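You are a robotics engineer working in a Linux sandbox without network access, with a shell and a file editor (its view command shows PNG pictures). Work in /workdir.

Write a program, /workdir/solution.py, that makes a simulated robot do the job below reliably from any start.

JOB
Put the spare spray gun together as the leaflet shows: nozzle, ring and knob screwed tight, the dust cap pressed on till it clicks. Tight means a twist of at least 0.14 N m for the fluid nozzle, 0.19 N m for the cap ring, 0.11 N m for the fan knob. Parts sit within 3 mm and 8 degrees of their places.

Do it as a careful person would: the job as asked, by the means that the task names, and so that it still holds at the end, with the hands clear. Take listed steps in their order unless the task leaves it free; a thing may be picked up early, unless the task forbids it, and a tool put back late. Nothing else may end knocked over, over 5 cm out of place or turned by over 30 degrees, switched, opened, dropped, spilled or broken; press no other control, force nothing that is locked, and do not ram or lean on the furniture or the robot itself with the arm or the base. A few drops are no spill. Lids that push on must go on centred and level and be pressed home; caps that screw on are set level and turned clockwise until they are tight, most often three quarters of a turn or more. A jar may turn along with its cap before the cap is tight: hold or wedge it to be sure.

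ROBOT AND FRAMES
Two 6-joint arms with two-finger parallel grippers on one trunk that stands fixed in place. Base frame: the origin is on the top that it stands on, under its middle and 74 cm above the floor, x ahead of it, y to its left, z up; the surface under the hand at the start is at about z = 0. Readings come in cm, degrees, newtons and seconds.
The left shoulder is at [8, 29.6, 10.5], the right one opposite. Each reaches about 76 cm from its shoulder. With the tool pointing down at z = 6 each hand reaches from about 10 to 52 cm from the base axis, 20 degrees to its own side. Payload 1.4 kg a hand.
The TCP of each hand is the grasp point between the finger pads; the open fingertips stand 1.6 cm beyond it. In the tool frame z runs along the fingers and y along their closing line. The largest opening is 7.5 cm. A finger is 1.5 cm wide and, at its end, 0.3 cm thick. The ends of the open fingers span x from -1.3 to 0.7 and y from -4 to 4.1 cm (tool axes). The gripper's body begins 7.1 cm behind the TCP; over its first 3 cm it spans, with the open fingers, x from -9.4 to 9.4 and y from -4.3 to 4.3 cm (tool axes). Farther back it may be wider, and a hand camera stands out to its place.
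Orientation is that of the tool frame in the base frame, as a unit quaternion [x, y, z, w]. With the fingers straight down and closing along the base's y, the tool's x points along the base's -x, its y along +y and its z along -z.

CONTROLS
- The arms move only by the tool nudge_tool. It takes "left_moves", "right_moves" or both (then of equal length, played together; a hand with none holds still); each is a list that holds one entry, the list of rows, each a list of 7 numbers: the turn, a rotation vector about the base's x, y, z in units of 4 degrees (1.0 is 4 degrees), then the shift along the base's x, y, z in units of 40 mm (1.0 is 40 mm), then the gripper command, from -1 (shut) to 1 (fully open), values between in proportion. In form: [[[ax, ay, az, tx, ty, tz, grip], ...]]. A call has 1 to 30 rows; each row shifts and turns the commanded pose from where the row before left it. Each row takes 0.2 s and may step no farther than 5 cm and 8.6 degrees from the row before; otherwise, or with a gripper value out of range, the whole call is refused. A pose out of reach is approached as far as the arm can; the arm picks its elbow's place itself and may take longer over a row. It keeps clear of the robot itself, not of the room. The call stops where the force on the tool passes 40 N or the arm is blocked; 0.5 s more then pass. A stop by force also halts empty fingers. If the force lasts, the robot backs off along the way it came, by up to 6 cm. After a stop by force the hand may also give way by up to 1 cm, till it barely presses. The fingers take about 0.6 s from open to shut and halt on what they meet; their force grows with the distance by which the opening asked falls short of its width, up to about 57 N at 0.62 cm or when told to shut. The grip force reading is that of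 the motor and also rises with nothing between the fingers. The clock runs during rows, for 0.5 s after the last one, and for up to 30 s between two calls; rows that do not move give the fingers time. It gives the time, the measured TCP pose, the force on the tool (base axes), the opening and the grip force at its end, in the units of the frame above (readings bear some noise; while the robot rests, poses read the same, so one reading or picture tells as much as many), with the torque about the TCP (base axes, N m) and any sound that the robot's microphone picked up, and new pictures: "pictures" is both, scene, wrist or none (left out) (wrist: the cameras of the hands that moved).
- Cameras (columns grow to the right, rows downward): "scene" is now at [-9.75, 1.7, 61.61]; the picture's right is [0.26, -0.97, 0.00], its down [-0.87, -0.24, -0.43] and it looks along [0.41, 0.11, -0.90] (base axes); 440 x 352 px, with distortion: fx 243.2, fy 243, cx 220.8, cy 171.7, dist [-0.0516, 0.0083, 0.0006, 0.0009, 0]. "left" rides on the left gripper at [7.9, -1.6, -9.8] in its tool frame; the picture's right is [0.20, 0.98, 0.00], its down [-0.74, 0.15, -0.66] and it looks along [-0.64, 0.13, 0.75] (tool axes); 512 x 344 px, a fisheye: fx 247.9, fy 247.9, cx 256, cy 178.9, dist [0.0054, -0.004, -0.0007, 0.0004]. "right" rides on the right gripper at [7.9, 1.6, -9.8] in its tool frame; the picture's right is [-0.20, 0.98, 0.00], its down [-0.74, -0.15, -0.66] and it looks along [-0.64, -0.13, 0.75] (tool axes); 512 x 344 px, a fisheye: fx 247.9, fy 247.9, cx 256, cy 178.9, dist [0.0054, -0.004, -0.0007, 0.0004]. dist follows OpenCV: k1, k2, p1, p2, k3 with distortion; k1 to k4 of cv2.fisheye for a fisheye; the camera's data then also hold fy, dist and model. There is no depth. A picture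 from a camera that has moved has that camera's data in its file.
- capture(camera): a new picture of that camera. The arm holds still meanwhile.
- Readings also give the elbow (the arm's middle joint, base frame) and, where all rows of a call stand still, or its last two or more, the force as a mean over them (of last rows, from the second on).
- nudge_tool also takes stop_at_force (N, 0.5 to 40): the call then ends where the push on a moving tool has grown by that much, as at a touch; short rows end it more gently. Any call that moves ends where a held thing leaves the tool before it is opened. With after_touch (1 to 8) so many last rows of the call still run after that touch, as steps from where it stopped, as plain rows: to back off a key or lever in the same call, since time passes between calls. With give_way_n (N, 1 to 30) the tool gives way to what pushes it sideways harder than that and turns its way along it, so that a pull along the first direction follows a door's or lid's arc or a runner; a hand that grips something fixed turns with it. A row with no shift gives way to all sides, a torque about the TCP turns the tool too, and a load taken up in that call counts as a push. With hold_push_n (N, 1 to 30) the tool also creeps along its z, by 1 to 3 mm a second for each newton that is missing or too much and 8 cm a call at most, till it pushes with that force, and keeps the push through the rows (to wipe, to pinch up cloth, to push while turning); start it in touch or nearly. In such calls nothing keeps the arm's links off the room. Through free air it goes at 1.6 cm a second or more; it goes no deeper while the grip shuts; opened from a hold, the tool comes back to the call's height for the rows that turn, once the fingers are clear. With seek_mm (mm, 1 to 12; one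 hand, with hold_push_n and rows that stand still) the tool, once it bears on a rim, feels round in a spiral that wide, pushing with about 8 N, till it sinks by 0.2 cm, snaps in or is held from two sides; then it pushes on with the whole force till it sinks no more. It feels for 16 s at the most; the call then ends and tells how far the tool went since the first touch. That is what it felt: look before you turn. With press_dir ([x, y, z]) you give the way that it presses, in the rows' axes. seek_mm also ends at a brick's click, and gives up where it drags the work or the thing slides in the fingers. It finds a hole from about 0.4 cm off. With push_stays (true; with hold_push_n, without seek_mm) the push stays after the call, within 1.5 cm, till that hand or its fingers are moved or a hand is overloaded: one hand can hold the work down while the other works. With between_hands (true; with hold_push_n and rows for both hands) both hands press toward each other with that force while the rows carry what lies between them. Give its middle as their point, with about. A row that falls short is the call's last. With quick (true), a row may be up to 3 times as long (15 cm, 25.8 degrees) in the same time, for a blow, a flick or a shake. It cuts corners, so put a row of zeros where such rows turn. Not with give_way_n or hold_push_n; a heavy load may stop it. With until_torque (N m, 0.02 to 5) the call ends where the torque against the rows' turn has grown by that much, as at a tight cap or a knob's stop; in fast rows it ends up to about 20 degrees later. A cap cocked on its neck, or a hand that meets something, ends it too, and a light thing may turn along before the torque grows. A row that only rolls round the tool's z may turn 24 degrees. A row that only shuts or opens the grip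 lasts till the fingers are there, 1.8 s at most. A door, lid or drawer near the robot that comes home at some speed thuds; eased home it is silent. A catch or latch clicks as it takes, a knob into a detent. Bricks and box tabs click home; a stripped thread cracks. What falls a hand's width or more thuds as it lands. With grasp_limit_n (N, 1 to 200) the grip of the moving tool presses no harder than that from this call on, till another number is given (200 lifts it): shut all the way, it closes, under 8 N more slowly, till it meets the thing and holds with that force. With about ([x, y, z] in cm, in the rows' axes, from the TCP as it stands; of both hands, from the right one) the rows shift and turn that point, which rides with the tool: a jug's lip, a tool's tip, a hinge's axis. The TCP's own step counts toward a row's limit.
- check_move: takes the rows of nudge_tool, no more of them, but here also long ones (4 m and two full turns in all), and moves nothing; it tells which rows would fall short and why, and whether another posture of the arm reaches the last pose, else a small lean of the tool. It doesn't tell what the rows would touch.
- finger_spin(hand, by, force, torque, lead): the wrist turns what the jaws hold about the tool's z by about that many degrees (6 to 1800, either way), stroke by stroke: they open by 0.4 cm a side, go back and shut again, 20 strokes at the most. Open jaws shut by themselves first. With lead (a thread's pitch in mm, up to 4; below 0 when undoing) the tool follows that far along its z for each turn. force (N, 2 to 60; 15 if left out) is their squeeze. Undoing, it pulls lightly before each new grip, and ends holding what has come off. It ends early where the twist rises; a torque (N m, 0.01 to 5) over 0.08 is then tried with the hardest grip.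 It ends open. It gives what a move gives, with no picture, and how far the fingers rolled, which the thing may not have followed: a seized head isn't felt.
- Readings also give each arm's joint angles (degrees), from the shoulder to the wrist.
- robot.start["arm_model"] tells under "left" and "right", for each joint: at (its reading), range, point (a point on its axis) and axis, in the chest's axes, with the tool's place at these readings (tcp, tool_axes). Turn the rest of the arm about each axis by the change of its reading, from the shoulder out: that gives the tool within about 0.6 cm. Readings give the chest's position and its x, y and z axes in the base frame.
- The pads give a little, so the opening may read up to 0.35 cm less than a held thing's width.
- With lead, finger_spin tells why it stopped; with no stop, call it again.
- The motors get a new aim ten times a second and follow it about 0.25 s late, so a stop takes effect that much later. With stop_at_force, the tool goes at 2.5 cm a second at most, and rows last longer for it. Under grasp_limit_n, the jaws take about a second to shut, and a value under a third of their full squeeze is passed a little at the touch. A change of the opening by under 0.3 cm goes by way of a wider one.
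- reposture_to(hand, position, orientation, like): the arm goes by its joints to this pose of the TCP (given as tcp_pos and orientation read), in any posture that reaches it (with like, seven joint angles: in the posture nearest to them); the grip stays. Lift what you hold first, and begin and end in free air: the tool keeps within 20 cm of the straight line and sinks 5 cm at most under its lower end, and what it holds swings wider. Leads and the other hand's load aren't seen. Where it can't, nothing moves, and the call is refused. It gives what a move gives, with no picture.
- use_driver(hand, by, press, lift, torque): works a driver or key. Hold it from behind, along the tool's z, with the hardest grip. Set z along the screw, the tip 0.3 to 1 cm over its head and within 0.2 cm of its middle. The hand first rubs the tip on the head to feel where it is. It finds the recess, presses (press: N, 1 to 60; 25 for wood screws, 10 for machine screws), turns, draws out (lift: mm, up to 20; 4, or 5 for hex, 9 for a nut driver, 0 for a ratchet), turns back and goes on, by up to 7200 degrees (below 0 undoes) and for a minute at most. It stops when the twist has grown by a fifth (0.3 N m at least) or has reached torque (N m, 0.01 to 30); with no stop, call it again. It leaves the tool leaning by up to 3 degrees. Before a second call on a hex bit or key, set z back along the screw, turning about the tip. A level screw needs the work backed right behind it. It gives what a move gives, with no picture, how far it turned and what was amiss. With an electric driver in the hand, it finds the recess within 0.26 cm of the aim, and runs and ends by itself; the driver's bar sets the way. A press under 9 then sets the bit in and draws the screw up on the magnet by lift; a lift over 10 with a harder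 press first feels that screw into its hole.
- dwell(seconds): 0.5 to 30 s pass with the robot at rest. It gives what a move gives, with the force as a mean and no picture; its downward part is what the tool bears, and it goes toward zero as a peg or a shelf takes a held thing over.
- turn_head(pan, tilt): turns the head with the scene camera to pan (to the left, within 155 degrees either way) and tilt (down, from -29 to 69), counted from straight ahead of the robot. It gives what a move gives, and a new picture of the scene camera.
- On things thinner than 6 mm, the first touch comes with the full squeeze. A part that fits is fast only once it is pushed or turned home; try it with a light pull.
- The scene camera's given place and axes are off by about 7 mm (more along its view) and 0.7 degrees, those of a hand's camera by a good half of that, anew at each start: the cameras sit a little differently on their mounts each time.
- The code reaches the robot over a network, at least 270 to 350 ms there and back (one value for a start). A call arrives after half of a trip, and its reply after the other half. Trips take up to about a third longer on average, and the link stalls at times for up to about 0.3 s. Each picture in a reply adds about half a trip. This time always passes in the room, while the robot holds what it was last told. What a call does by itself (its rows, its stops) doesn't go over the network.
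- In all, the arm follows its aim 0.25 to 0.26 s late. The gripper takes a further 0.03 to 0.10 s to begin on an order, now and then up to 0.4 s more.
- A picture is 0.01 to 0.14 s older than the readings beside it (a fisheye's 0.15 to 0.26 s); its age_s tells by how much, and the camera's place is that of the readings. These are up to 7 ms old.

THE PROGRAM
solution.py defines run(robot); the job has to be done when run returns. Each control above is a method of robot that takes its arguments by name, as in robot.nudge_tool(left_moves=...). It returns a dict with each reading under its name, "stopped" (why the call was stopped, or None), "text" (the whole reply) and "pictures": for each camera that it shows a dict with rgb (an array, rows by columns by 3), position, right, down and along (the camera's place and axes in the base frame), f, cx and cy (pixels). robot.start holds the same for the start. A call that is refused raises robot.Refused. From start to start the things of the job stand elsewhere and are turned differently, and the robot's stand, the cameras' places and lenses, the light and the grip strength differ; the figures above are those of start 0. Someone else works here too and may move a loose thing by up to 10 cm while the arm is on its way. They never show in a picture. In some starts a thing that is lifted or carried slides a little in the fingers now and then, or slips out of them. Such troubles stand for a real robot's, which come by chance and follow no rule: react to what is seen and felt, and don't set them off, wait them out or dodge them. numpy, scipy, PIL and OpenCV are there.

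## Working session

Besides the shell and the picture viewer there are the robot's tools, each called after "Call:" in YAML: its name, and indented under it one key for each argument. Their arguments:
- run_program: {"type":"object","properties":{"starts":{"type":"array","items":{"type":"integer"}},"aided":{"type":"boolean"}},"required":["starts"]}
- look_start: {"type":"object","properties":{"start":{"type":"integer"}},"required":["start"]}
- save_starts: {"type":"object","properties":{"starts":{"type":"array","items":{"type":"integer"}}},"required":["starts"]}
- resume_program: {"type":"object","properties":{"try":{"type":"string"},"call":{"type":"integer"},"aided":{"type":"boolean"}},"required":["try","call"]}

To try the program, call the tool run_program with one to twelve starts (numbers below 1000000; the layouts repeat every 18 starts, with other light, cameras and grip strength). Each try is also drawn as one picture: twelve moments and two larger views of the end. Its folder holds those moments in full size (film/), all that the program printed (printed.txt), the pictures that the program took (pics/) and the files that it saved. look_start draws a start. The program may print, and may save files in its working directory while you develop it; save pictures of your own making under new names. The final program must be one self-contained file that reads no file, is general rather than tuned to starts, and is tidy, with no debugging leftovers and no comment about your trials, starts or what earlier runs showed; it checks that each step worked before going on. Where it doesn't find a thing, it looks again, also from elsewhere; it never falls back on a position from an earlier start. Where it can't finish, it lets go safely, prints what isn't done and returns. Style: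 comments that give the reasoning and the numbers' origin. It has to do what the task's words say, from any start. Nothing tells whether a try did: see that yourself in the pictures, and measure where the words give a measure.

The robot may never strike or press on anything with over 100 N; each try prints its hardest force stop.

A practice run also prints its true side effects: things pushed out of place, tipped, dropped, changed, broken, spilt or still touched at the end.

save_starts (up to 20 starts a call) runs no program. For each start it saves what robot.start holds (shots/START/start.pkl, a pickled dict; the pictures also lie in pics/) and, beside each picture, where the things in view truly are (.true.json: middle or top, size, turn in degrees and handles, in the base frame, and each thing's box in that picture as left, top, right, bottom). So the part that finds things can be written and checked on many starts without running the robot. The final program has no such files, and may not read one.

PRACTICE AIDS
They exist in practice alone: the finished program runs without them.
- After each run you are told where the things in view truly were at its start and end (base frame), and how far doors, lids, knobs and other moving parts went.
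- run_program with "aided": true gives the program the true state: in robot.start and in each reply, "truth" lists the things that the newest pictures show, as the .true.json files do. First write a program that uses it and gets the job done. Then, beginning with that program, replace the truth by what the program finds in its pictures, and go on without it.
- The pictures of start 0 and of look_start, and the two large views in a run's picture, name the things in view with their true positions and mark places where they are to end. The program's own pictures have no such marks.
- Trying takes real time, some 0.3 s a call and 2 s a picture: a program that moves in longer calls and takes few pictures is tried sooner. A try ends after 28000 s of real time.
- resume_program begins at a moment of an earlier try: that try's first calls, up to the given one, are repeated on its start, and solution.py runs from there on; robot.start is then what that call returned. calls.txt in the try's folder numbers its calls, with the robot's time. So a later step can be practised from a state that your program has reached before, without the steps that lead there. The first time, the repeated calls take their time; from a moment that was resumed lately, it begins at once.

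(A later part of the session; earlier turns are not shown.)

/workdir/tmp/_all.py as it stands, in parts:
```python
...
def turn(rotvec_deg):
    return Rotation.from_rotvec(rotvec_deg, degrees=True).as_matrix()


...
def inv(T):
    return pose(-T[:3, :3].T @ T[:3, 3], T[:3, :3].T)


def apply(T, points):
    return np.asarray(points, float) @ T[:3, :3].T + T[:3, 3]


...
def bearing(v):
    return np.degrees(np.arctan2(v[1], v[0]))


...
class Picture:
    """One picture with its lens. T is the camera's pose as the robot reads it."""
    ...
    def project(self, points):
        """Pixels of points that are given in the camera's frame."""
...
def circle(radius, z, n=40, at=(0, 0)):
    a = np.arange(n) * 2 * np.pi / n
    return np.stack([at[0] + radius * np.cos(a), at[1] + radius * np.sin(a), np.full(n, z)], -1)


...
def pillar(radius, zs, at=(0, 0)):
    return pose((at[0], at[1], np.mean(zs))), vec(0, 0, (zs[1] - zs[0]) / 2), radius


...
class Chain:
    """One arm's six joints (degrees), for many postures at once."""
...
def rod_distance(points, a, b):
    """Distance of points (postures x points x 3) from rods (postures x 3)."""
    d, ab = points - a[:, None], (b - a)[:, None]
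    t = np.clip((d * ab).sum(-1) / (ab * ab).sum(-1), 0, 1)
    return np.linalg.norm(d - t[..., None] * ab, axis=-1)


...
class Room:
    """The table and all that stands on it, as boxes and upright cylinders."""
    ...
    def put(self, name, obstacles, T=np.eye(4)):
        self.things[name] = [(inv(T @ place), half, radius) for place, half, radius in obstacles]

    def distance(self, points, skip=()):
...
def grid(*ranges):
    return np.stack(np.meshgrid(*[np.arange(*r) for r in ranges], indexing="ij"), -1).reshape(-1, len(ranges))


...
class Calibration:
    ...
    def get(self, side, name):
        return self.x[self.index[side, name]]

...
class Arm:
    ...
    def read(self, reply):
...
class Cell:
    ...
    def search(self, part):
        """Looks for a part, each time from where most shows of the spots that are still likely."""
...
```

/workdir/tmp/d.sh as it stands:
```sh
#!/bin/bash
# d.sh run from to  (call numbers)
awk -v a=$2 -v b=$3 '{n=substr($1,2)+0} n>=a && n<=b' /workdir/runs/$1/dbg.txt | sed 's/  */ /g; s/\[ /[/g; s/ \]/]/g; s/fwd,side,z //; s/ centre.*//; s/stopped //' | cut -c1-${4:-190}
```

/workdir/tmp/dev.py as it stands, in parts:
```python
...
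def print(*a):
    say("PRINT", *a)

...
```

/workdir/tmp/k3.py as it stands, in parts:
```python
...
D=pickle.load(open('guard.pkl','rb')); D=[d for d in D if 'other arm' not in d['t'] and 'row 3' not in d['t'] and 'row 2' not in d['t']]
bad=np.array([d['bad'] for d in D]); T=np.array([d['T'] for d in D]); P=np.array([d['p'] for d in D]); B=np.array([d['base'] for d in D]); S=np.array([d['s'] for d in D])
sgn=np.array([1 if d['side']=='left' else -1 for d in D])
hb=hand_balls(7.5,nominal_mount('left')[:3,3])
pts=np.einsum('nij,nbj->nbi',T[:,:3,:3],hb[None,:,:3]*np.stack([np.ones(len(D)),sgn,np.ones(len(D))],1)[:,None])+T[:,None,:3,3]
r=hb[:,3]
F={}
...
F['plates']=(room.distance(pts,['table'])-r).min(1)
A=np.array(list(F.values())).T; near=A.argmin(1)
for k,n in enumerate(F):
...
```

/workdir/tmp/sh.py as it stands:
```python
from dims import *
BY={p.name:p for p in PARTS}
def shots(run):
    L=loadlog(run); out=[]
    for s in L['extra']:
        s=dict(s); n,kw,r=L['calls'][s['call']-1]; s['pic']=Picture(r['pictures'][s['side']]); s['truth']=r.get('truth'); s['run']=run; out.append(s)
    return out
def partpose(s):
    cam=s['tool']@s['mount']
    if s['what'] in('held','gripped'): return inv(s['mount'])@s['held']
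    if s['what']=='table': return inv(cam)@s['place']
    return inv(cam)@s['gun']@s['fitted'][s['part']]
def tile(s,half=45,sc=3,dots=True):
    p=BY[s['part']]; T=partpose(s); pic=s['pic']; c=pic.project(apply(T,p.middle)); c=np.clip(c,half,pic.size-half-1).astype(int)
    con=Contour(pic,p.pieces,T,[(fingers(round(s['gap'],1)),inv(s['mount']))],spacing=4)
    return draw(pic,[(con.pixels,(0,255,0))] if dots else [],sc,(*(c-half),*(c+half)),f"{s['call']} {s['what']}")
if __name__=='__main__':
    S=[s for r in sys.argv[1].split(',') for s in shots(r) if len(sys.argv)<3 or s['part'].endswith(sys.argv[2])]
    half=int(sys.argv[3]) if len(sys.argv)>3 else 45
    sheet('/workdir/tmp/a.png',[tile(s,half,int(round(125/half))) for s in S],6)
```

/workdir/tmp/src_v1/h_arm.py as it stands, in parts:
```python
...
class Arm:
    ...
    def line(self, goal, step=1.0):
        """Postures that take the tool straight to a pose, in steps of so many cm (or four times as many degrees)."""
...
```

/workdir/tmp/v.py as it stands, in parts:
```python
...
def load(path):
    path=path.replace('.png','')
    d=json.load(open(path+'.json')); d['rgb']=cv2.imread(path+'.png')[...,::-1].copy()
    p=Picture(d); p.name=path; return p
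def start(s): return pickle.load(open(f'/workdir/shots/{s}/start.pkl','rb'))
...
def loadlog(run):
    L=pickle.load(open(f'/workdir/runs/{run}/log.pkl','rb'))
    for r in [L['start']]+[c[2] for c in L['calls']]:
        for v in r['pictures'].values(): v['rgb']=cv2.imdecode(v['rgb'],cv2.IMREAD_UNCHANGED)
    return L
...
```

View /workdir/tmp/a.png

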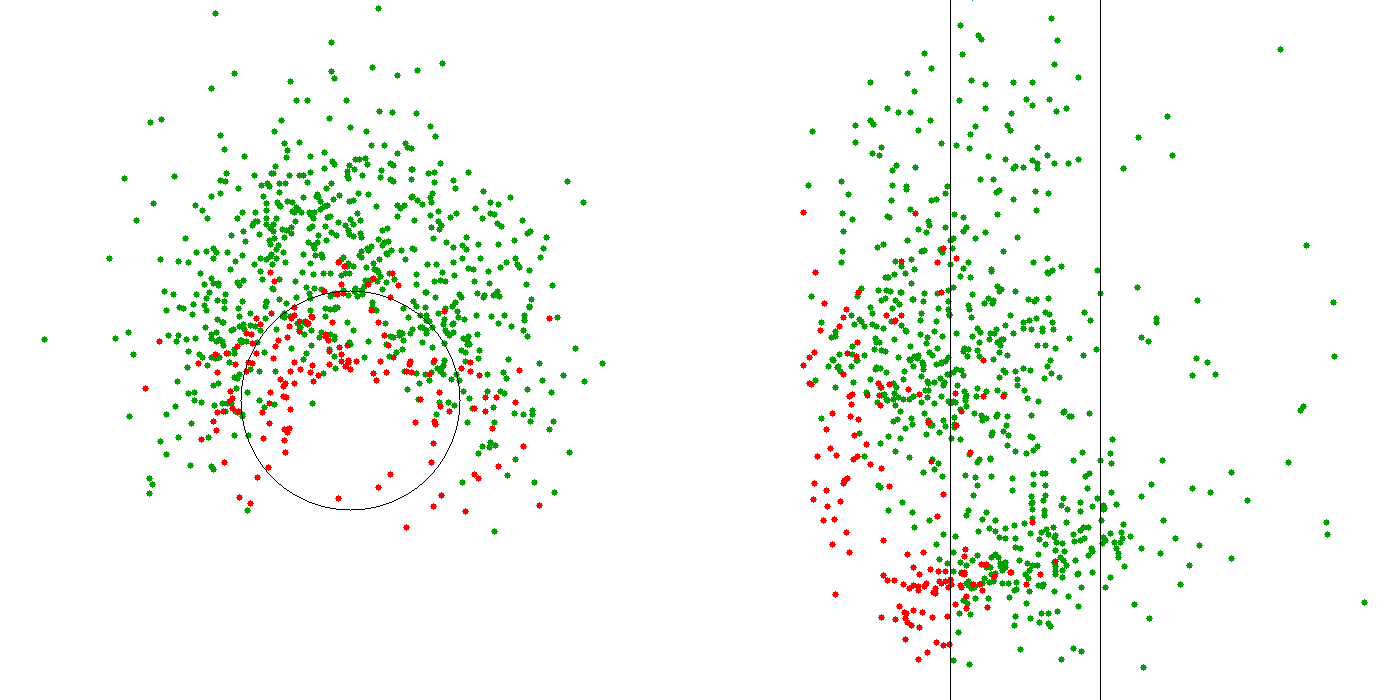

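```bash
cd /workdir/tmp && cat > k4.py <<'EOF'
exec(open('k3.py').read().split("A=np.array")[0])
G=grid((-14,16,1.5),(-9,9.1,1.5),(-27,3,1.5)).astype(np.float32)
W=np.einsum('nij,nbj->nbi',T[:,:3,:3],G[None]*np.stack([np.ones(len(D)),sgn,np.ones(len(D))],1)[:,None]).astype(np.float32)+T[:,None,:3,3].astype(np.float32) if 0 else None
room=Room(); room.put("pole", [pillar(5, (0, 4), (-0.5, 0)), pillar(3, (0, 25), (-1.5, 0)), pillar(6, (25, 70), (-5, 0))])
M={k:np.zeros((len(D),len(G)),np.float16) for k in('base','upper','pole')}
for i in range(len(D)):
    w=((G*(1,sgn[i],1))@T[i,:3,:3].T+T[i,:3,3])[None]
    M['base'][i]=rod_distance(w,B[i:i+1],P[i:i+1,1])[0]; M['upper'][i]=rod_distance(w,P[i:i+1,1],P[i:i+1,2])[0]; M['pole'][i]=room.distance(w,['table'])[0]
thr={k:np.sort(v[~bad],0)[6] for k,v in M.items()}
hit={k:v<thr[k] for k,v in M.items()}
left=bad.copy()
for it in range(22):
    n,k,j=max((int(c.max()),k,int(c.argmax())) for k in M for c in [hit[k][left].sum(0)])
    print(left.sum(),n,k,G[j],thr[k][j]); left&=~hit[k][:,j]
EOF
time python k4.py | cut -c1-260
```

```text
593 77 base [-5.   0.  -7.5] 11.1
516 54 pole [-2.  -1.5 -3. ] 4.707
462 48 upper [-2.  3. -6.] 8.26
414 48 base [-0.5 -4.5 -6. ] 6.918
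366 29 pole [-0.5  4.5  0. ] 2.006
337 29 base [  7.   -1.5 -12. ] 6.832
308 17 upper [ 8.5 -4.5 -9. ] 3.682
291 16 upper [-2.  6. -9.] 6.082
275 16 base [ -3.5  -9.  -10.5] 4.336
259 16 base [ 5.5  9.  -1.5] 1.513
243 12 pole [ -8.  -6. -18.] 0.12054
231 12 pole [ -5.    7.5 -27. ] 0.05493
219 11 base [ 1.   4.5 -1.5] 5.062
208 9 upper [-0.5 -9.  -7.5] 3.52
199 9 pole [-0.5 -3.   1.5] 2.07
190 7 upper [ -5.    1.5 -25.5] 13.72
183 7 base [-5.  9. -9.] 3.818
176 7 base [ 1.   7.5 -4.5] 3.82
169 6 upper [-12.5   0.   -3. ] 11.914
163 6 pole [ -3.5   3.  -18. ] 4.77
157 6 base [  5.5  -9.  -16.5] 4.246
151 6 base [ 5.5 -9.  -3. ] 1.212
real	0m5.553s
user	0m5.322s
sys	0m0.359s
```

```bash
cd /workdir/tmp && cat > k5.py <<'EOF'
exec(open('k3.py').read().split("A=np.array")[0])
# nearest hand ball to the base axis, in base frame and in the turning shoulder's frame
im=np.full((800,1600,3),255,np.uint8)
A=np.array(list(F.values())).T; near=A.argmin(1)
for i in np.argsort(bad):
    if near[i]<2 and A[i].min()<4.5 and A[i,2]>3.5:
        d=rod_distance(pts[i:i+1],B[i:i+1],P[i:i+1,1])[0]-r-5; d2=rod_distance(pts[i:i+1],P[i:i+1,1],P[i:i+1,2])[0]-r-4.6
        j=np.minimum(d,d2).argmin(); p=pts[i,j]-B[i]; q0=bearing(P[i,1]-B[i]); pl=turn(-Z*q0)@p
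        c=(0,0,255) if bad[i] else (0,160,0); m=A[i].min()
        if bad[i] and m>0.8 or not bad[i] and m<0.8:
            rad=3+int(abs(m-0.8)*2)
            cv2.circle(im,(int(250-p[1]*18*sgn[i]),int(250-p[0]*18)),rad,c,1)
            cv2.circle(im,(int(750-pl[1]*18),int(250-pl[0]*18)),rad,c,1)
            cv2.circle(im,(int(1250+pl[0]*18),int(450-pl[2]*18)),rad,c,1)
            h=hb[j,:3]+np.random.normal(size=3)*.25
            cv2.circle(im,(int(250+h[0]*14),int(740+h[2]*14)),rad,c,1); cv2.circle(im,(int(750+h[1]*14),int(740+h[2]*14)),rad,c,1)
for x in(250,750): cv2.circle(im,(x,250),90,0,1)
cv2.imwrite('a.png',im)
EOF
python k5.py | cut -c1-260
```

```text
(no output)
```

View /workdir/tmp/a.png

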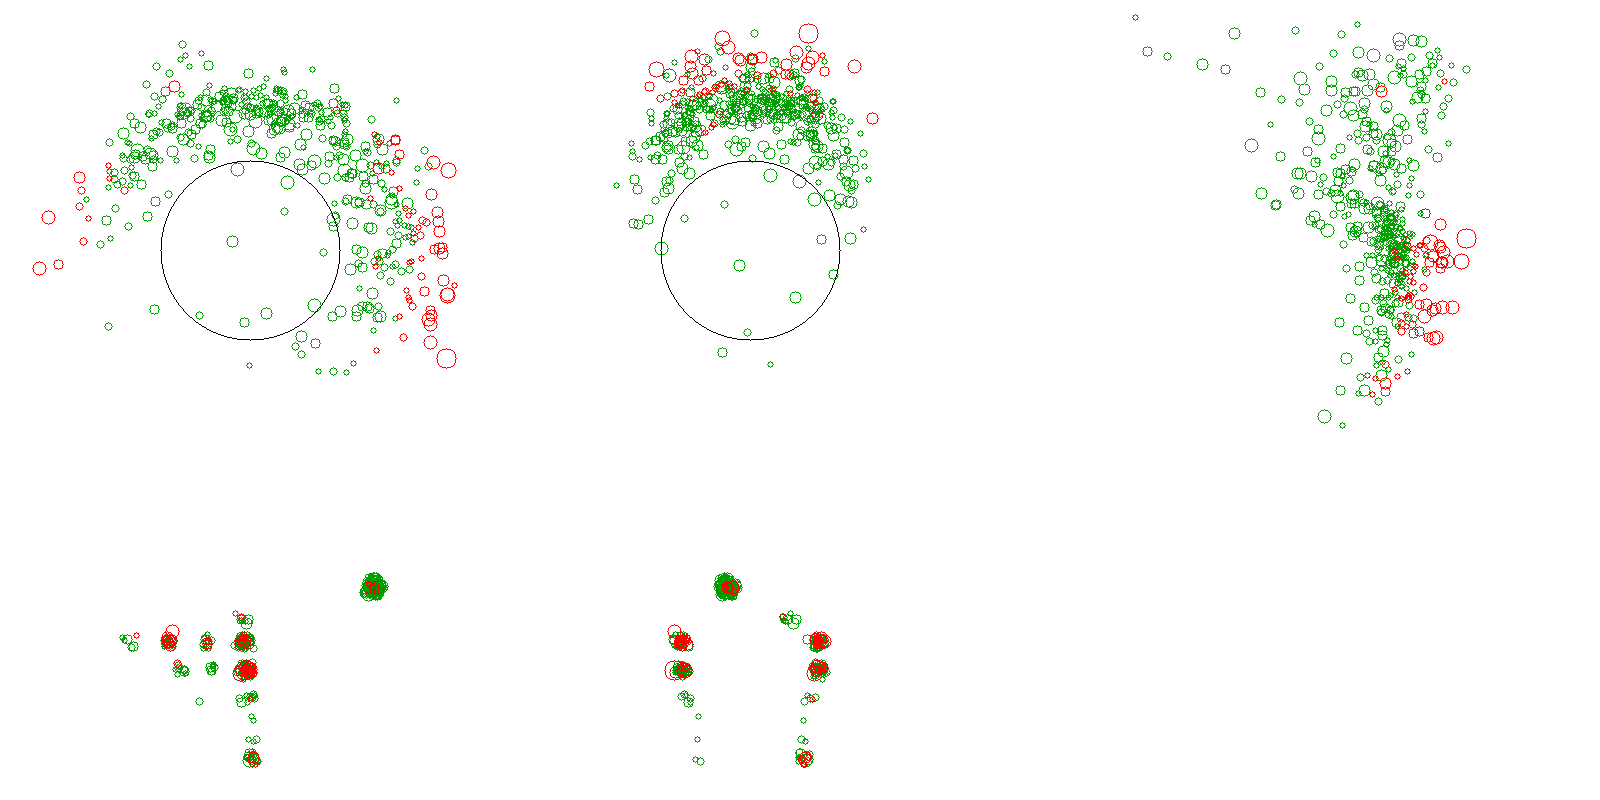

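```bash
cd /workdir/tmp && cat > k6.py <<'EOF'
exec(open('k3.py').read().split("A=np.array")[0])
from scipy.optimize import minimize
from scipy.special import logsumexp
loc=(pts-B[:,None]).astype(np.float32); w=pts.astype(np.float32)
def boxd(p,x0,x1,y,z0,z1):
    a=np.stack([np.abs(p[...,0]-(x0+x1)/2)-(x1-x0)/2,np.abs(p[...,1])-y,np.abs(p[...,2]-(z0+z1)/2)-(z1-z0)/2],-1)
    return np.linalg.norm(np.maximum(a,0),axis=-1)+np.minimum(a.max(-1),0)
db=rod_distance(pts,B,P[:,1]); du=rod_distance(pts,P[:,1],P[:,2])
grp=np.zeros(len(r),int); grp[12:16]=0; grp[16:30]=1; grp[30:42]=2; grp[42:46]=3; grp[46:50]=4; grp[50]=5
def terms(v):
    rr=r+np.r_[v[0:6]][grp]
    return np.array([(x-rr).min(1) for x in (db-5+0*v[6],du-v[7],boxd(loc,-4,v[8],v[9],-5,v[10]),boxd(w,-8,v[11],v[12],-5,v[13]),np.hypot(w[...,0]-v[14],w[...,1])-v[15])])
def loss(v):
    c=terms(v).min(0); return np.logaddexp(0,np.where(bad,c,-c)/0.3).sum()
v0=np.array([0,0,0,0,0,0,0,4,4,10,5,4,5,4,-1.5,3.])
res=minimize(loss,v0,method='L-BFGS-B',options=dict(eps=0.02,maxiter=60)); v=res.x
print(v.round(2),res.fun); t=terms(v); c=t.min(0)
for k in range(5): print(k,[f"{(bad&(t.argmin(0)==k)&(c>=lo)&(c<lo+.5)).sum()}/{((t.argmin(0)==k)&(c>=lo)&(c<lo+.5)).sum()}" for lo in np.arange(-2,4,.5)])
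for i in np.flatnonzero(bad&(c>1.2)): print(D[i]['side'],D[i]['q'].round(0),T[i,:3,3].round(0),t[:,i].round(1),D[i]['t'][80:110])
EOF
time python k6.py | cut -c1-200 | head -50
```

```text
[-0.52 -0.32 -1.04 -0.6   0.49 -1.28  0.    4.17  3.88 11.5   6.22  4.78  5.74  6.35 -3.    3.64] 442.3151966475051
0 ['4/4', '20/20', '61/62', '65/80', '22/93', '3/103', '0/83', '0/93', '0/83', '0/61', '0/47', '0/55']
1 ['0/0', '0/0', '0/0', '0/0', '3/12', '2/31', '1/30', '0/24', '0/18', '0/29', '0/19', '0/26']
2 ['32/32', '52/52', '72/75', '46/68', '16/60', '4/64', '2/56', '0/51', '2/51', '0/51', '0/54', '0/24']
3 ['12/12', '22/23', '18/23', '22/37', '11/39', '4/36', '5/46', '1/27', '0/36', '1/40', '0/28', '0/25']
4 ['2/2', '4/5', '4/4', '9/18', '6/18', '2/17', '2/22', '1/23', '0/17', '0/22', '1/17', '0/9']
right [121.  -9. 126.  74.  95. -26.] [  2. -16.   8.] [5.3 3.5 2.3 5.8 2.6] short by 2.5 cm and 10.0 degre
left [ 77.   3. 123.  49. 117.  81.] [16.  4.  3.] [14.5 15.4  9.8  1.2  1.4] hort by 1.5 cm and 1.0 degrees
left [ 90.  42.  78.  67. 108. -69.] [ 15. -10.   2.] [28.4 20.  23.4  1.3  6.7] hort by 0.9 cm and 2.0 degrees
right [125.  -9. 118.  81. 109. -63.] [  4. -11.  13.] [8.6 8.7 7.2 5.9 1.9] short by 3.5 cm and 19.0 degre
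right [127.  -9. 129.  70. 108. -59.] [  3. -12.   8.] [5.8 6.7 2.9 2.7 3.2] short by 6.8 cm and 35.0 degre
left [102.  -7. 127.  72. 113. -61.] [12. 12.  9.] [6.9 7.7 3.9 4.4 3. ] hort by 0.7 cm and 4.0 degrees
right [134.   2. 127.  72. 113. -46.] [  2. -13.   7.] [6.  6.8 2.1 2.7 3.2] short by 8.8 cm and 48.0 degre
right [ 87.  21. 103.  34.  96.  14.] [ 9. 10.  2.] [20.8 20.4 16.4  1.6  2. ] short by 1.8 cm and 2.0 degree
right [ 85.   0. 117.  72. 131. 105.] [16. -7.  8.] [12.2 12.7  9.   3.1  1.5] short by 0.6 cm and 1.0 degree
right [ 90.  39.  79.  65. 102. -76.] [13. 11.  2.] [28.6 20.2 23.9  1.3  5.7] short by 0.9 cm and 2.0 degree
real	0m31.238s
user	0m33.404s
sys	0m0.101s
```

```bash
cd /workdir/tmp && grep -n "blocked\|force\|N " ../runs/016_start11/dbg.txt | grep -i "print" | cut -c1-160 | head; python - <<'EOF'
from v import *
L=loadlog('016_start11')
for i,(n,kw,r) in enumerate(L['calls']):
    if r.get('stopped') and 'torque' not in r['stopped']: print(i+1,r['stopped'][:90],r['right_tcp_pos'],r['right_elbow'],np.delete(r['right_joint angles'],2))
ims=[cv2.imread(f'../shots/{s}/pics/000_scene.png') for s in (0,2,5,7,11,14)]
cv2.imwrite('a.png',np.vstack([np.hstack(ims[:3]),np.hstack(ims[3:])]))
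EOF
```

```text
196:[365 755s] PRINT the right arm stopped in row 12 (right hand): the force on the tool passed its limit at 40 N (the readings are from after the stop); the co
198:[404 823s] PRINT the right arm stopped in row 7 (right hand): the arm was blocked (hand on something outside); the commanded pose is now the measured one
200:[408 832s] PRINT the right arm stopped in row 2 (right hand): the arm was blocked; the commanded pose is now the measured one
202:[410 836s] PRINT the right arm stopped in row 4 (right hand): the arm was blocked (hand on something outside); the commanded pose is now the measured one
204:[412 840s] PRINT the right arm stopped in row 5 (right hand): the arm was blocked (hand on something outside); the commanded pose is now the measured one
206:[414 844s] PRINT the right arm stopped in row 4 (right hand): the arm was blocked (hand on something outside); the commanded pose is now the measured one
208:[416 848s] PRINT the right arm stopped in row 5 (right hand): the arm was blocked (hand on something outside); the commanded pose is now the measured one
209:[418 850s] PRINT the right arm stopped in row 3 (right hand): the arm was blocked (hand on something outside); the commanded pose is now the measured one
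210:[420 853s] PRINT the right arm stopped in row 3 (right hand): the arm was blocked (hand on something outside); the commanded pose is now the measured one
211:[422 856s] PRINT the right arm stopped in row 3 (right hand): the arm was blocked (forearm on something outside); the commanded pose is now the measured one
365 stopped in row 12 (right hand): the force on the tool passed its limit at 40 N (the readin [56.46, -25.7, 3.59] [29.8, -33.29, 25.09] [ -8.   56.4  50.5  60.6  43.1 -17.4]
404 stopped in row 7 (right hand): the arm was blocked (hand on something outside); the comman [39.9, -50.19, 20.07] [9.01, -34.41, 36.72] [-55.6   7.2 130.7 -59.2   8.2  10.7]
408 stopped in row 2 (right hand): the arm was blocked; the commanded pose is now the measured [39.53, -49.54, 20.22] [9.49, -35.2, 36.61] [-55.7   9.3 132.5 -73.5   7.7  22.6]
410 stopped in row 4 (right hand): the arm was blocked (hand on something outside); the comman [39.55, -49.43, 19.89] [9.2, -34.71, 36.61] [-55.6   8.1 132.5 -66.4   8.8  22.6]
412 stopped in row 5 (right hand): the arm was blocked (hand on something outside); the comman [39.27, -49.21, 19.78] [9.5, -35.12, 36.61] [-56.    9.2 133.1 -69.9  10.2  34.6]
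414 stopped in row 4 (right hand): the arm was blocked (hand on something outside); the comman [39.02, -48.87, 19.82] [9.51, -35.19, 36.52] [-56.1   9.4 133.4 -71.2   9.8  39.5]
416 stopped in row 5 (right hand): the arm was blocked (hand on something outside); the comman [39.07, -48.98, 19.63] [9.51, -35.21, 36.6] [-56.1   9.4 133.2 -70.    9.5  37.2]
418 stopped in row 3 (right hand): the arm was blocked (hand on something outside); the comman [39.13, -49.03, 20.07] [8.61, -33.81, 36.82] [-55.8   5.6 132.  -56.1  10.   26.8]
420 stopped in row 3 (right hand): the arm was blocked (hand on something outside); the comman [39.36, -49.44, 19.79] [7.71, -32.49, 36.91] [-55.4   2.3 128.3 -32.3  12.   10. ]
422 stopped in row 3 (right hand): the arm was blocked (forearm on something outside); the com [39.59, -49.84, 19.75] [7.71, -32.39, 36.9] [-55.3   2.1 127.5 -30.   12.5   4.2]
```

View /workdir/runs/016_start11/film.png

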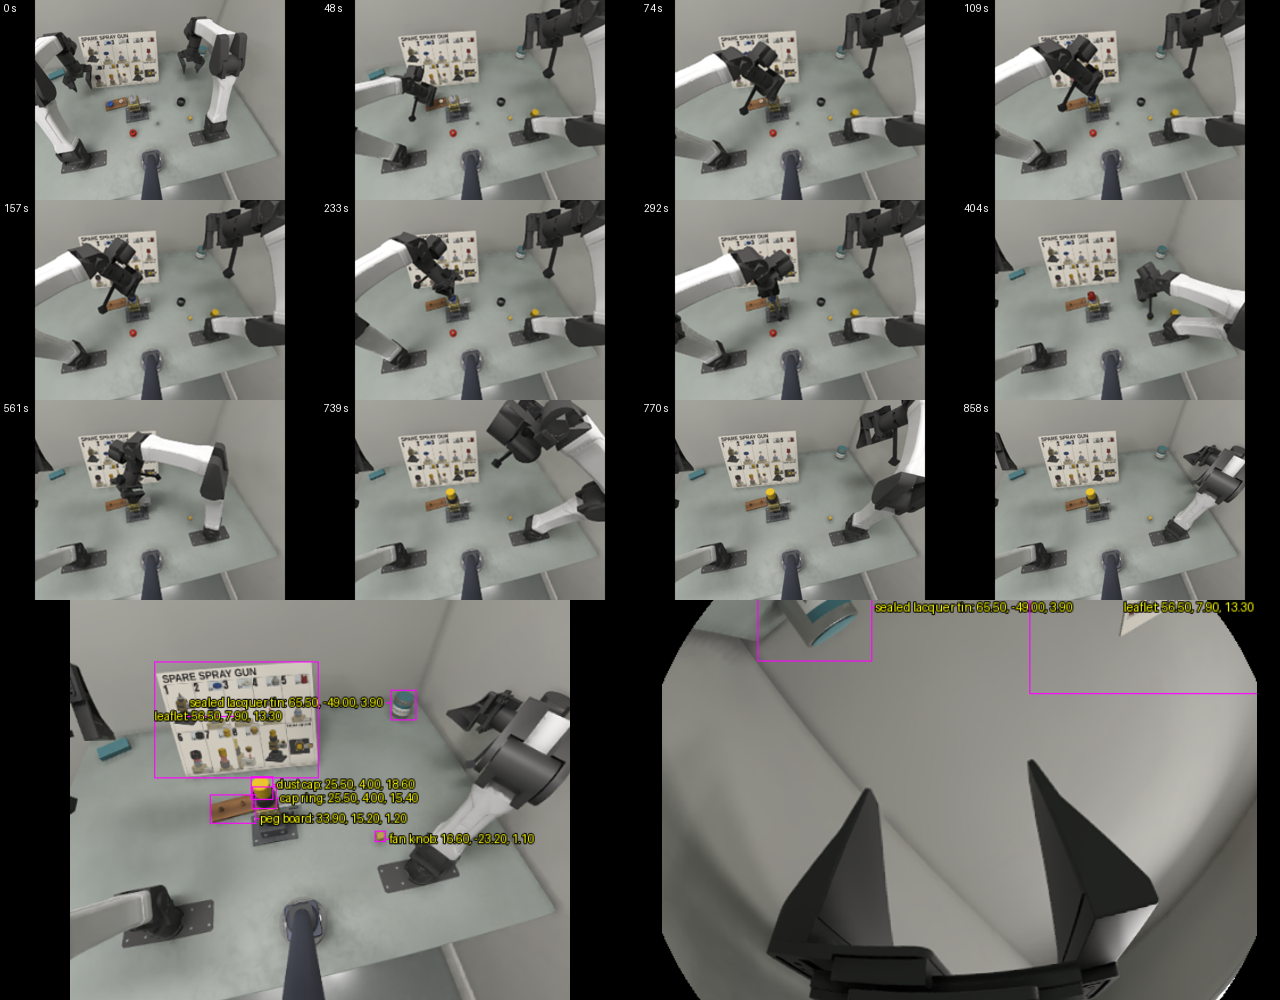

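```bash
cd /workdir/tmp && python - <<'EOF'
from v import *
ims=[]
for s in range(18):
    st=start(s); pic=Picture(st['pictures']['scene'])
    tr={}
    for f in glob.glob(f'../shots/{s}/pics/*.true.json'):
        t=json.load(open(f)); t=t['things'] if isinstance(t,dict) else t
        for x in t: tr[x['name']]=x.get('centre')
    print(s,{k[-6:]:v[:2] for k,v in tr.items() if 'tin' in k or 'swatch' in k or 'leaflet' in k}, 'ys',min(v[1] for k,v in tr.items() if not('tin' in k or 'swatch' in k or 'leaflet' in k)),max(v[1] for k,v in tr.items() if not('tin' in k or 'swatch' in k or 'leaflet' in k)))
    if s in (0,2,3,5,8,12):
        xs,ys=np.meshgrid(np.arange(95,-25,-.3),np.arange(95,-85,-.3),indexing='ij')
        px=pic.project(apply(inv(pic.T),np.stack([xs,ys,0*xs],-1).reshape(-1,3))).reshape(*xs.shape,2).astype(np.float32)
        im=cv2.remap(pic.rgb[...,::-1].astype(np.uint8),px[...,0],px[...,1],cv2.INTER_LINEAR)
        for y in (-60,-40,40,60): cv2.line(im,(int((95-y)/.3),0),(int((95-y)/.3),400),(0,0,255),1)
        for x in (0,70): cv2.line(im,(0,int((95-x)/.3)),(600,int((95-x)/.3)),(0,0,255),1)
        cv2.putText(im,str(s),(5,20),0,.7,(0,255,255),2); ims.append(im)
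cv2.imwrite('a.png',np.vstack([np.hstack(ims[:3]),np.hstack(ims[3:])]))
EOF
```

```text
0 {'eaflet': [58.6, 31.2], 'er tin': [70.5, -34.0]} ys -16.4 42.6
1 {'eaflet': [61.0, 13.1], 'er tin': [70.5, -44.0]} ys -23.4 32.0
2 {'eaflet': [61.2, -6.1], 'er tin': [70.5, -49.0], 'swatch': [71.5, 56.0]} ys -33.6 21.1
3 {'swatch': [21.6, 51.3], 'eaflet': [51.6, 1.2]} ys -31.1 5.4
4 {'eaflet': [58.0, -6.8], 'er tin': [70.5, -49.0], 'swatch': [71.5, 56.0]} ys -20.3 31.1
5 {'eaflet': [57.2, 27.8], 'er tin': [70.5, -34.0]} ys -1.7 42.3
6 {'eaflet': [55.5, 7.7], 'er tin': [70.5, -34.0]} ys -18.2 45.9
7 {'eaflet': [54.1, 5.8], 'er tin': [65.5, -49.0], 'swatch': [66.5, 56.0]} ys -31.4 27.3
8 {'eaflet': [56.7, 2.4], 'er tin': [65.5, -49.0], 'swatch': [66.5, 56.0]} ys -15.4 29.1
9 {'eaflet': [54.2, 15.3], 'er tin': [65.5, -49.0], 'swatch': [66.5, 56.0]} ys -33.6 29.1
10 {'swatch': [21.6, 51.3], 'eaflet': [54.4, 0.4]} ys -29.0 4.4
11 {'eaflet': [56.5, 7.9], 'er tin': [65.5, -49.0], 'swatch': [66.5, 56.0]} ys -23.2 18.1
12 {'eaflet': [61.3, 6.4], 'er tin': [70.5, -39.0]} ys -14.8 33.8
13 {'eaflet': [58.9, 20.4], 'er tin': [70.5, -44.0]} ys -30.5 29.4
14 {'eaflet': [53.5, 22.7], 'er tin': [65.5, -39.0]} ys -24.9 38.1
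15 {'eaflet': [56.6, -3.9], 'er tin': [65.5, -49.0], 'swatch': [66.5, 56.0]} ys -26.6 34.5
16 {'eaflet': [57.1, 31.9], 'er tin': [70.5, -34.0]} ys -15.4 46.8
17 {'swatch': [28.6, 44.2], 'eaflet': [60.3, 0.2]} ys -35.9 -6.9
```

View /workdir/tmp/a.png

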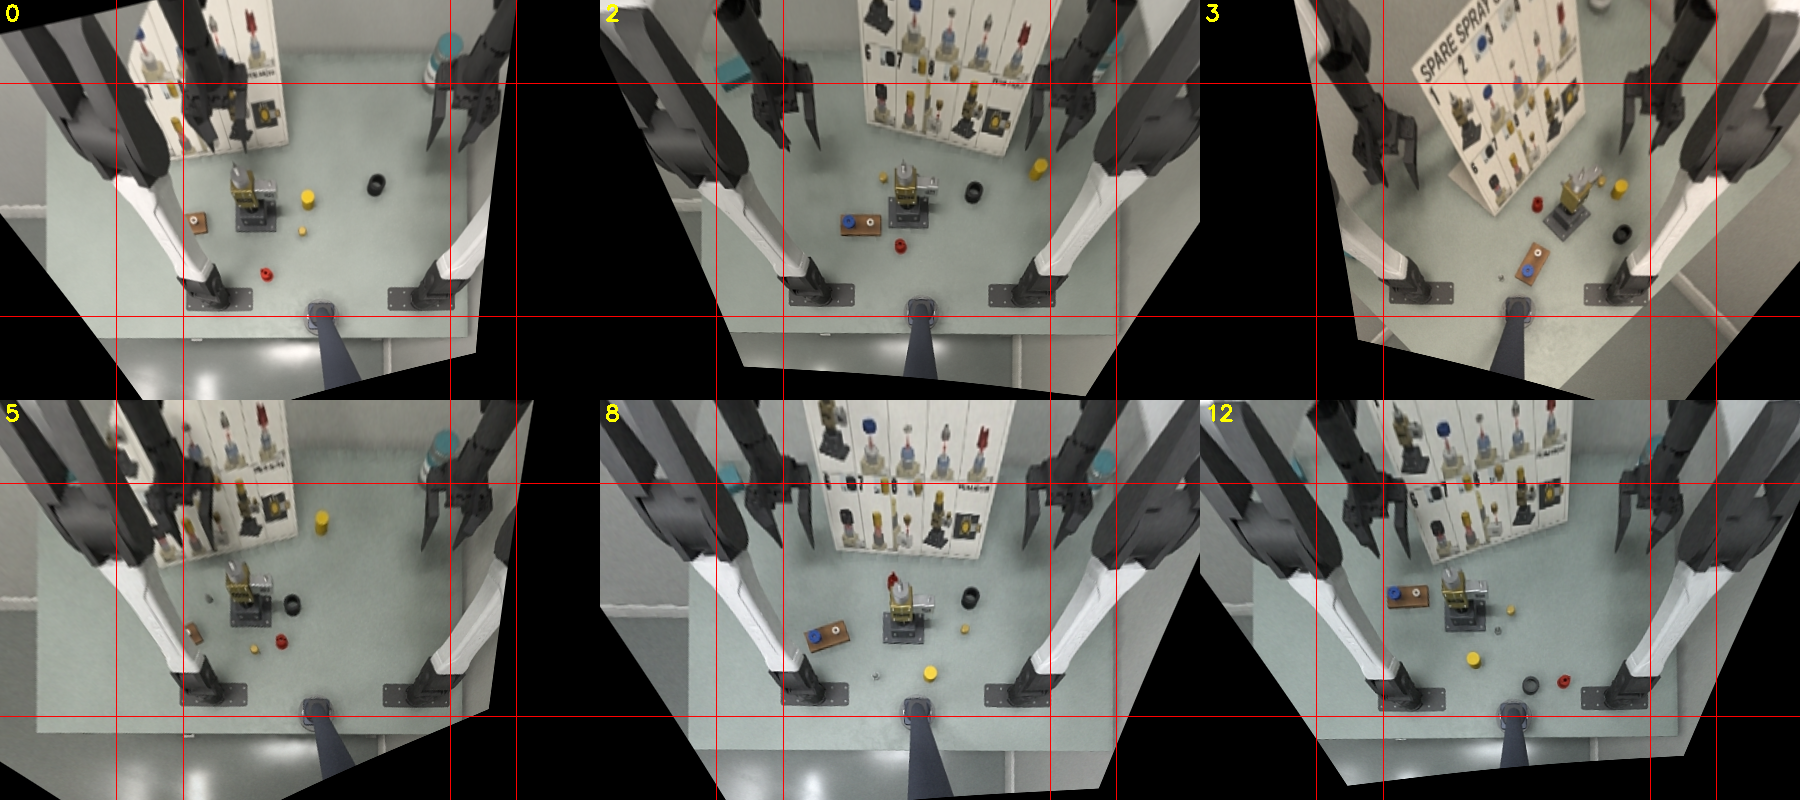

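```bash
cd /workdir/tmp && python - <<'EOF'
from v import *
import re
for s in (0,1,2,4,5,6,7,9,10,11,12,13):
    L=pickle.load(open(f'../runs/016_start{s}/log.pkl','rb')); out=[]
    ext=[]
    for i,(n,kw,r) in enumerate(L['calls']):
        if 'out of reach' in r['text']: out.append((i+1,re.search(r'\(row \d+: ([^)]*)\)',r['text']).group(1)[-48:]))
        if n=='nudge_tool': ext.append([r['left_joint angles'][5],r['right_joint angles'][5]])
    print(s,len(out),out[:3],np.min(ext),np.max(ext))
c=Chain(L['start'],'left'); print(c.low,c.high)
EOF
./d.sh 016_start5 1 2000 170 | grep -n -A28 "take fluid nozzle" | head -60
```

```text
0 0 [] 51.4 125.5
1 0 [] 54.9 122.3
2 0 [] 50.8 128.2
4 0 [] 44.7 126.0
5 0 [] 51.0 112.8
6 0 [] 49.0 127.0
7 28 [(247, "he robot's body; short by 0.7 cm and 0.0 degrees"), (249, "he robot's body; short by 0.8 cm and 0.0 degrees"), (250, "he robot's body; short by 0.8 cm and 0.0 degrees")] 50.8 126.7
9 0 [] 55.4 122.6
10 0 [] 52.3 119.3
11 30 [(272, "he robot's body; short by 0.4 cm and 0.0 degrees"), (274, "he robot's body; short by 1.1 cm and 1.0 degrees"), (275, "he robot's body; short by 1.0 cm and 1.0 degrees")] 2.3 176.8
12 0 [] 50.6 125.1
13 0 [] 43.5 121.8
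[-148.  -88.    2.  -88.    2. -118.] [173. 118. 175.  88. 178. 118.]
39:[71 134s] take fluid nozzle
40-[73 140s] look 0.72 [33.42 31.75 1.17] foot 0.06 lean 0 yaw 10 TRUE [34.0, 31.3, 1.1] foot 0.0 yaw 8.0 tilt 0
41-[75 142s] look 0.73 [33.42 31.56 1.2] foot 0.09 lean 1 yaw 10 TRUE [34.0, 31.3, 1.1] foot 0.0 yaw 8.0 tilt 0
42-[77 145s] look 0.72 [34.19 31.51 0.82] foot -0.29 lean 0 yaw 3 TRUE [34.0, 31.3, 1.1] foot 0.0 yaw 8.0 tilt 0
43-[78 148s] shut 1.83 30 F [-3.6 -0.3 -0.3]
44-[80 152s] PRINT the left arm in row 4 (left hand): the held thing left the tool; the commanded pose is now the measured one
45-[81 153s] PRINT the fluid nozzle slipped out of the fingers
46-[82 155s] search fluid nozzle
47-[88 172s] found [31.75 33.45 0.99] foot 0.99 lean 90 yaw -82 0.77 TRUE [32.7, 33.0, 1.0] foot -0.5 yaw 10.0 tilt 90
48-[88 172s] plan fluid nozzle 0.0003 left heading -80 pitch 40 [31.75 33.45 0.99] foot 0.99 lean 90 yaw -82
49:[88 172s] take fluid nozzle
50-[90 180s] look 0.81 [31.87 33.29 0.89] foot 0.90 lean 90 yaw -101 TRUE [32.7, 33.0, 1.0] foot -0.5 yaw 10.0 tilt 90
51-[92 183s] look 0.88 [31.97 33.01 0.84] foot 0.85 lean 90 yaw -95 TRUE [32.7, 33.0, 1.0] foot -0.5 yaw 10.0 tilt 90
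52-[94 185s] look 0.46 [32.02 33.05 0.96] foot 0.98 lean 91 yaw -86 TRUE [32.7, 33.0, 1.0] foot -0.5 yaw 10.0 tilt 90
53-[99 193s] shut 2.09 30 F [-0.3 0.1 2.4]
54-[99 193s] PRINT the fingers closed to 2.1 cm on the fluid nozzle
55-[102 198s] plan fluid nozzle 0.00032 left heading -81 pitch 40 [31.97 33.01 0.84] foot 0.85 lean 90 yaw -95
56:[102 198s] take fluid nozzle
57-[104 200s] look 0.85 [31.86 33.26 1.] foot 1.01 lean 90 yaw -103 TRUE [32.6, 33.0, 1.0] foot -0.5 yaw 9.0 tilt 90
58-[106 203s] look 0.91 [31.97 33.1 0.83] foot 0.84 lean 91 yaw -103 TRUE [32.6, 33.0, 1.0] foot -0.5 yaw 9.0 tilt 90
59-[108 205s] look 0.58 [31.95 33.27 0.94] foot 0.95 lean 90 yaw -111 TRUE [32.6, 33.0, 1.0] foot -0.5 yaw 9.0 tilt 90
60-[113 214s] shut 2.09 30 F [0.3 -0.7 1.]
61-[113 214s] PRINT the fingers closed to 2.1 cm on the fluid nozzle
62-[116 219s] plan fluid nozzle 0.00035 left heading -80 pitch 40 [31.95 33.27 0.94] foot 0.95 lean 90 yaw -111
63:[116 219s] take fluid nozzle
64-[118 221s] look 0.85 [31.96 33.19 0.97] foot 0.97 lean 90 yaw -119 TRUE [32.7, 33.0, 1.0] foot -0.5 yaw 10.0 tilt 90
65-[120 224s] look 0.88 [32.05 33.05 0.82] foot 0.83 lean 91 yaw -112 TRUE [32.7, 33.0, 1.0] foot -0.5 yaw 10.0 tilt 90
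66-[122 226s] look 0.65 [32.03 33.27 0.95] foot 0.96 lean 90 yaw -121 TRUE [32.7, 33.0, 1.0] foot -0.5 yaw 10.0 tilt 90
67-[127 234s] shut 2.1 30 F [0.5 0.7 1.7]
68-[127 234s] PRINT the fingers closed to 2.1 cm on the fluid nozzle
69-[130 239s] plan fluid nozzle 0.00035 left heading -78 pitch 40 [32.03 33.27 0.95] foot 0.96 lean 90 yaw -121
70:[130 239s] take fluid nozzle
71-[132 242s] look 0.82 [32.02 33.24 0.99] foot 1.00 lean 90 yaw -131 TRUE [32.8, 33.0, 1.0] foot -0.5 yaw 11.0 tilt 90
72-[134 245s] look 0.91 [32.11 33.05 0.81] foot 0.83 lean 91 yaw -115 TRUE [32.8, 33.0, 1.0] foot -0.5 yaw 11.0 tilt 90
73-[136 247s] look 0.62 [32.04 33.46 1.] foot 1.01 lean 91 yaw -116 TRUE [32.8, 33.0, 1.0] foot -0.5 yaw 11.0 tilt 90
74-[139 253s] shut 2.1 30 F [1. 1.6 3.8]
75-[139 253s] PRINT the fingers closed to 2.1 cm on the fluid nozzle
76-[142 258s] plan fluid nozzle 0.00032 left heading -80 pitch 40 [32.11 33.05 0.81] foot 0.83 lean 91 yaw -115
77:[142 258s] take fluid nozzle
78-[144 261s] look 0.87 [31.87 33.19 0.92] foot 0.93 lean 91 yaw -121 TRUE [32.6, 33.0, 1.0] foot -0.5 yaw 9.0 tilt 90
79-[146 264s] look 0.90 [31.97 32.99 0.8] foot 0.82 lean 91 yaw -114 TRUE [32.6, 33.0, 1.0] foot -0.5 yaw 9.0 tilt 90
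80-[148 266s] look 0.37 [32.03 32.81 0.92] foot 0.95 lean 92 yaw -100 TRUE [32.6, 33.0, 1.0] foot -0.5 yaw 9.0 tilt 90
81-[153 274s] shut 2.09 30 F [1.5 2.1 3.8]
82-[153 274s] PRINT the fingers closed to 2.1 cm on the fluid nozzle
83-[156 280s] plan fluid nozzle 0.0003 left heading -82 pitch 40 [31.97 32.99 0.8] foot 0.82 lean 91 yaw -114
84:[156 280s] take fluid nozzle
85-[158 282s] look 0.87 [32. 33.22 0.98] foot 0.99 lean 91 yaw -114 TRUE [32.8, 33.0, 1.0] foot -0.5 yaw 9.0 tilt 90
86-[160 285s] look 0.91 [32.09 32.97 0.8] foot 0.82 lean 91 yaw -113 TRUE [32.8, 33.0, 1.0] foot -0.5 yaw 9.0 tilt 90
87-[162 287s] look 0.63 [32.07 33.34 0.96] foot 0.98 lean 91 yaw -111 TRUE [32.8, 33.0, 1.0] foot -0.5 yaw 9.0 tilt 90
88-[167 296s] shut 2.1 30 F [-1.4 0.6 4.8]
89-[167 296s] PRINT the fingers closed to 2.1 cm on the fluid nozzle
90-[170 301s] plan fluid nozzle 0.00028 left heading -81 pitch 40 [32.09 32.97 0.8] foot 0.82 lean 91 yaw -113
91:[170 301s] take fluid nozzle
92-[172 304s] look 0.82 [31.94 33.17 0.95] foot 0.97 lean 91 yaw -112 TRUE [32.7, 33.0, 1.0] foot -0.5 yaw 9.0 tilt 90
93-[174 306s] look 0.91 [31.99 33.01 0.81] foot 0.83 lean 91 yaw -111 TRUE [32.7, 33.0, 1.0] foot -0.5 yaw 9.0 tilt 90
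94-[176 308s] look 0.59 [32.01 33.27 0.97] foot 0.99 lean 91 yaw -112 TRUE [32.7, 33.0, 1.0] foot -0.5 yaw 9.0 tilt 90
95-[181 317s] shut 2.09 30 F [2.1 1.8 0.4]
96-[181 317s] PRINT the fingers closed to 2.1 cm on the fluid nozzle
97-[184 322s] plan fluid nozzle 0.00032 left heading -80 pitch 40 [32.01 33.27 0.97] foot 0.99 lean 91 yaw -112
98:[184 322s] take fluid nozzle
```

```bash
cd /workdir/tmp && ./d.sh 016_start7 397 2000 150 | head -70; python sh.py 016_start7 "dust cap" 60
```

```text
[397 948s] found [8.48 -18.5 1.89] foot 1.89 lean 90 yaw 7 0.87 TRUE [7.7, -18.4, 1.9] foot 0.0 yaw -114.0 tilt 90
[397 948s] plan dust cap 3.6e-07 right heading 157 pitch -25 [8.48 -18.5 1.89] foot 1.89 lean 90 yaw 7
[397 948s] take dust cap
[400 959s] look 0.99 [8.61 -18.38 1.98] foot 1.99 lean 90 yaw -26 TRUE [7.7, -18.4, 1.9] foot 0.0 yaw -114.0 tilt 90
[400 959s] PRINT the dust cap lies otherwise than it seemed
[401 961s] plan dust cap 4.6e-07 right heading 156 pitch -20 [8.61 -18.38 1.98] foot 1.99 lean 90 yaw -26
[401 961s] take dust cap
[403 964s] look 0.99 [8.6 -18.34 2.02] foot 2.04 lean 91 yaw -28 TRUE [7.7, -18.4, 1.9] foot 0.0 yaw -114.0 tilt 90
[405 966s] look 0.99 [8.61 -18.3 2.] foot 2.03 lean 91 yaw -28 TRUE [7.7, -18.4, 1.9] foot 0.0 yaw -114.0 tilt 90
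[407 968s] look 0.98 [8.63 -18.3 2.] foot 2.03 lean 91 yaw -27 TRUE [7.7, -18.4, 1.9] foot 0.0 yaw -114.0 tilt 90
[412 976s] shut 0.0 45 F [-0.3 1.8 2.2]
[412 976s] PRINT the fingers closed to 0.0 cm on the dust cap
[414 979s] plan dust cap 5.5e-07 right heading 157 pitch -20 [8.63 -18.3 2.] foot 2.03 lean 91 yaw -27
[414 979s] take dust cap
[416 981s] look 0.99 [8.67 -18.38 1.97] foot 1.96 lean 90 yaw -28 TRUE [7.7, -18.4, 1.9] foot 0.0 yaw -114.0 tilt 90
[416 981s] PRINT the dust cap lies otherwise than it seemed
[417 984s] plan dust cap 4.8e-07 right heading 156 pitch -20 [8.67 -18.38 1.97] foot 1.96 lean 90 yaw -28
[417 984s] take dust cap
[419 986s] look 1.00 [8.65 -18.38 2.04] foot 2.05 lean 91 yaw -27 TRUE [7.7, -18.4, 1.9] foot 0.0 yaw -114.0 tilt 90
[419 986s] PRINT the dust cap lies otherwise than it seemed
[420 988s] plan dust cap 4.7e-07 right heading 156 pitch -20 [8.65 -18.38 2.04] foot 2.05 lean 91 yaw -27
[420 988s] take dust cap
[422 990s] look 1.00 [8.66 -18.4 1.97] foot 1.97 lean 90 yaw -26 TRUE [7.7, -18.4, 1.9] foot 0.0 yaw -114.0 tilt 90
[422 990s] PRINT the dust cap lies otherwise than it seemed
[423 992s] plan dust cap 4.6e-07 right heading 156 pitch -25 [8.66 -18.4 1.97] foot 1.97 lean 90 yaw -26
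[423 992s] take dust cap
[425 995s] look 0.93 [8.6 -18.3 2.] foot 1.99 lean 90 yaw -25 TRUE [7.7, -18.4, 1.9] foot 0.0 yaw -114.0 tilt 90
[427 997s] look 0.98 [8.64 -18.32 1.95] foot 1.93 lean 89 yaw -24 TRUE [7.7, -18.4, 1.9] foot 0.0 yaw -114.0 tilt 90
[429 999s] look 0.98 [8.64 -18.31 1.94] foot 1.92 lean 89 yaw -25 TRUE [7.7, -18.4, 1.9] foot 0.0 yaw -114.0 tilt 90
[434 1007s] shut 0.0 45 F [-0.2 0. 1.3]
[434 1007s] PRINT the fingers closed to 0.0 cm on the dust cap
[436 1010s] plan dust cap 5.5e-07 right heading 157 pitch -20 [8.64 -18.31 1.94] foot 1.92 lean 89 yaw -25
[436 1010s] take dust cap
[438 1013s] look 1.00 [8.71 -18.34 2.] foot 1.99 lean 90 yaw -29 TRUE [7.7, -18.4, 1.9] foot 0.0 yaw -114.0 tilt 90
[440 1015s] look 1.00 [8.63 -18.37 1.95] foot 1.93 lean 90 yaw -28 TRUE [7.7, -18.4, 1.9] foot 0.0 yaw -114.0 tilt 90
[442 1017s] look 1.00 [8.69 -18.35 1.97] foot 1.96 lean 89 yaw -28 TRUE [7.7, -18.4, 1.9] foot 0.0 yaw -114.0 tilt 90
[447 1025s] shut 0.0 45 F [0.5 -1.6 -1.]
[447 1025s] PRINT the fingers closed to 0.0 cm on the dust cap
[451 1032s] PRINT not done: dust cap, fan knob
[451 1032s] end
```

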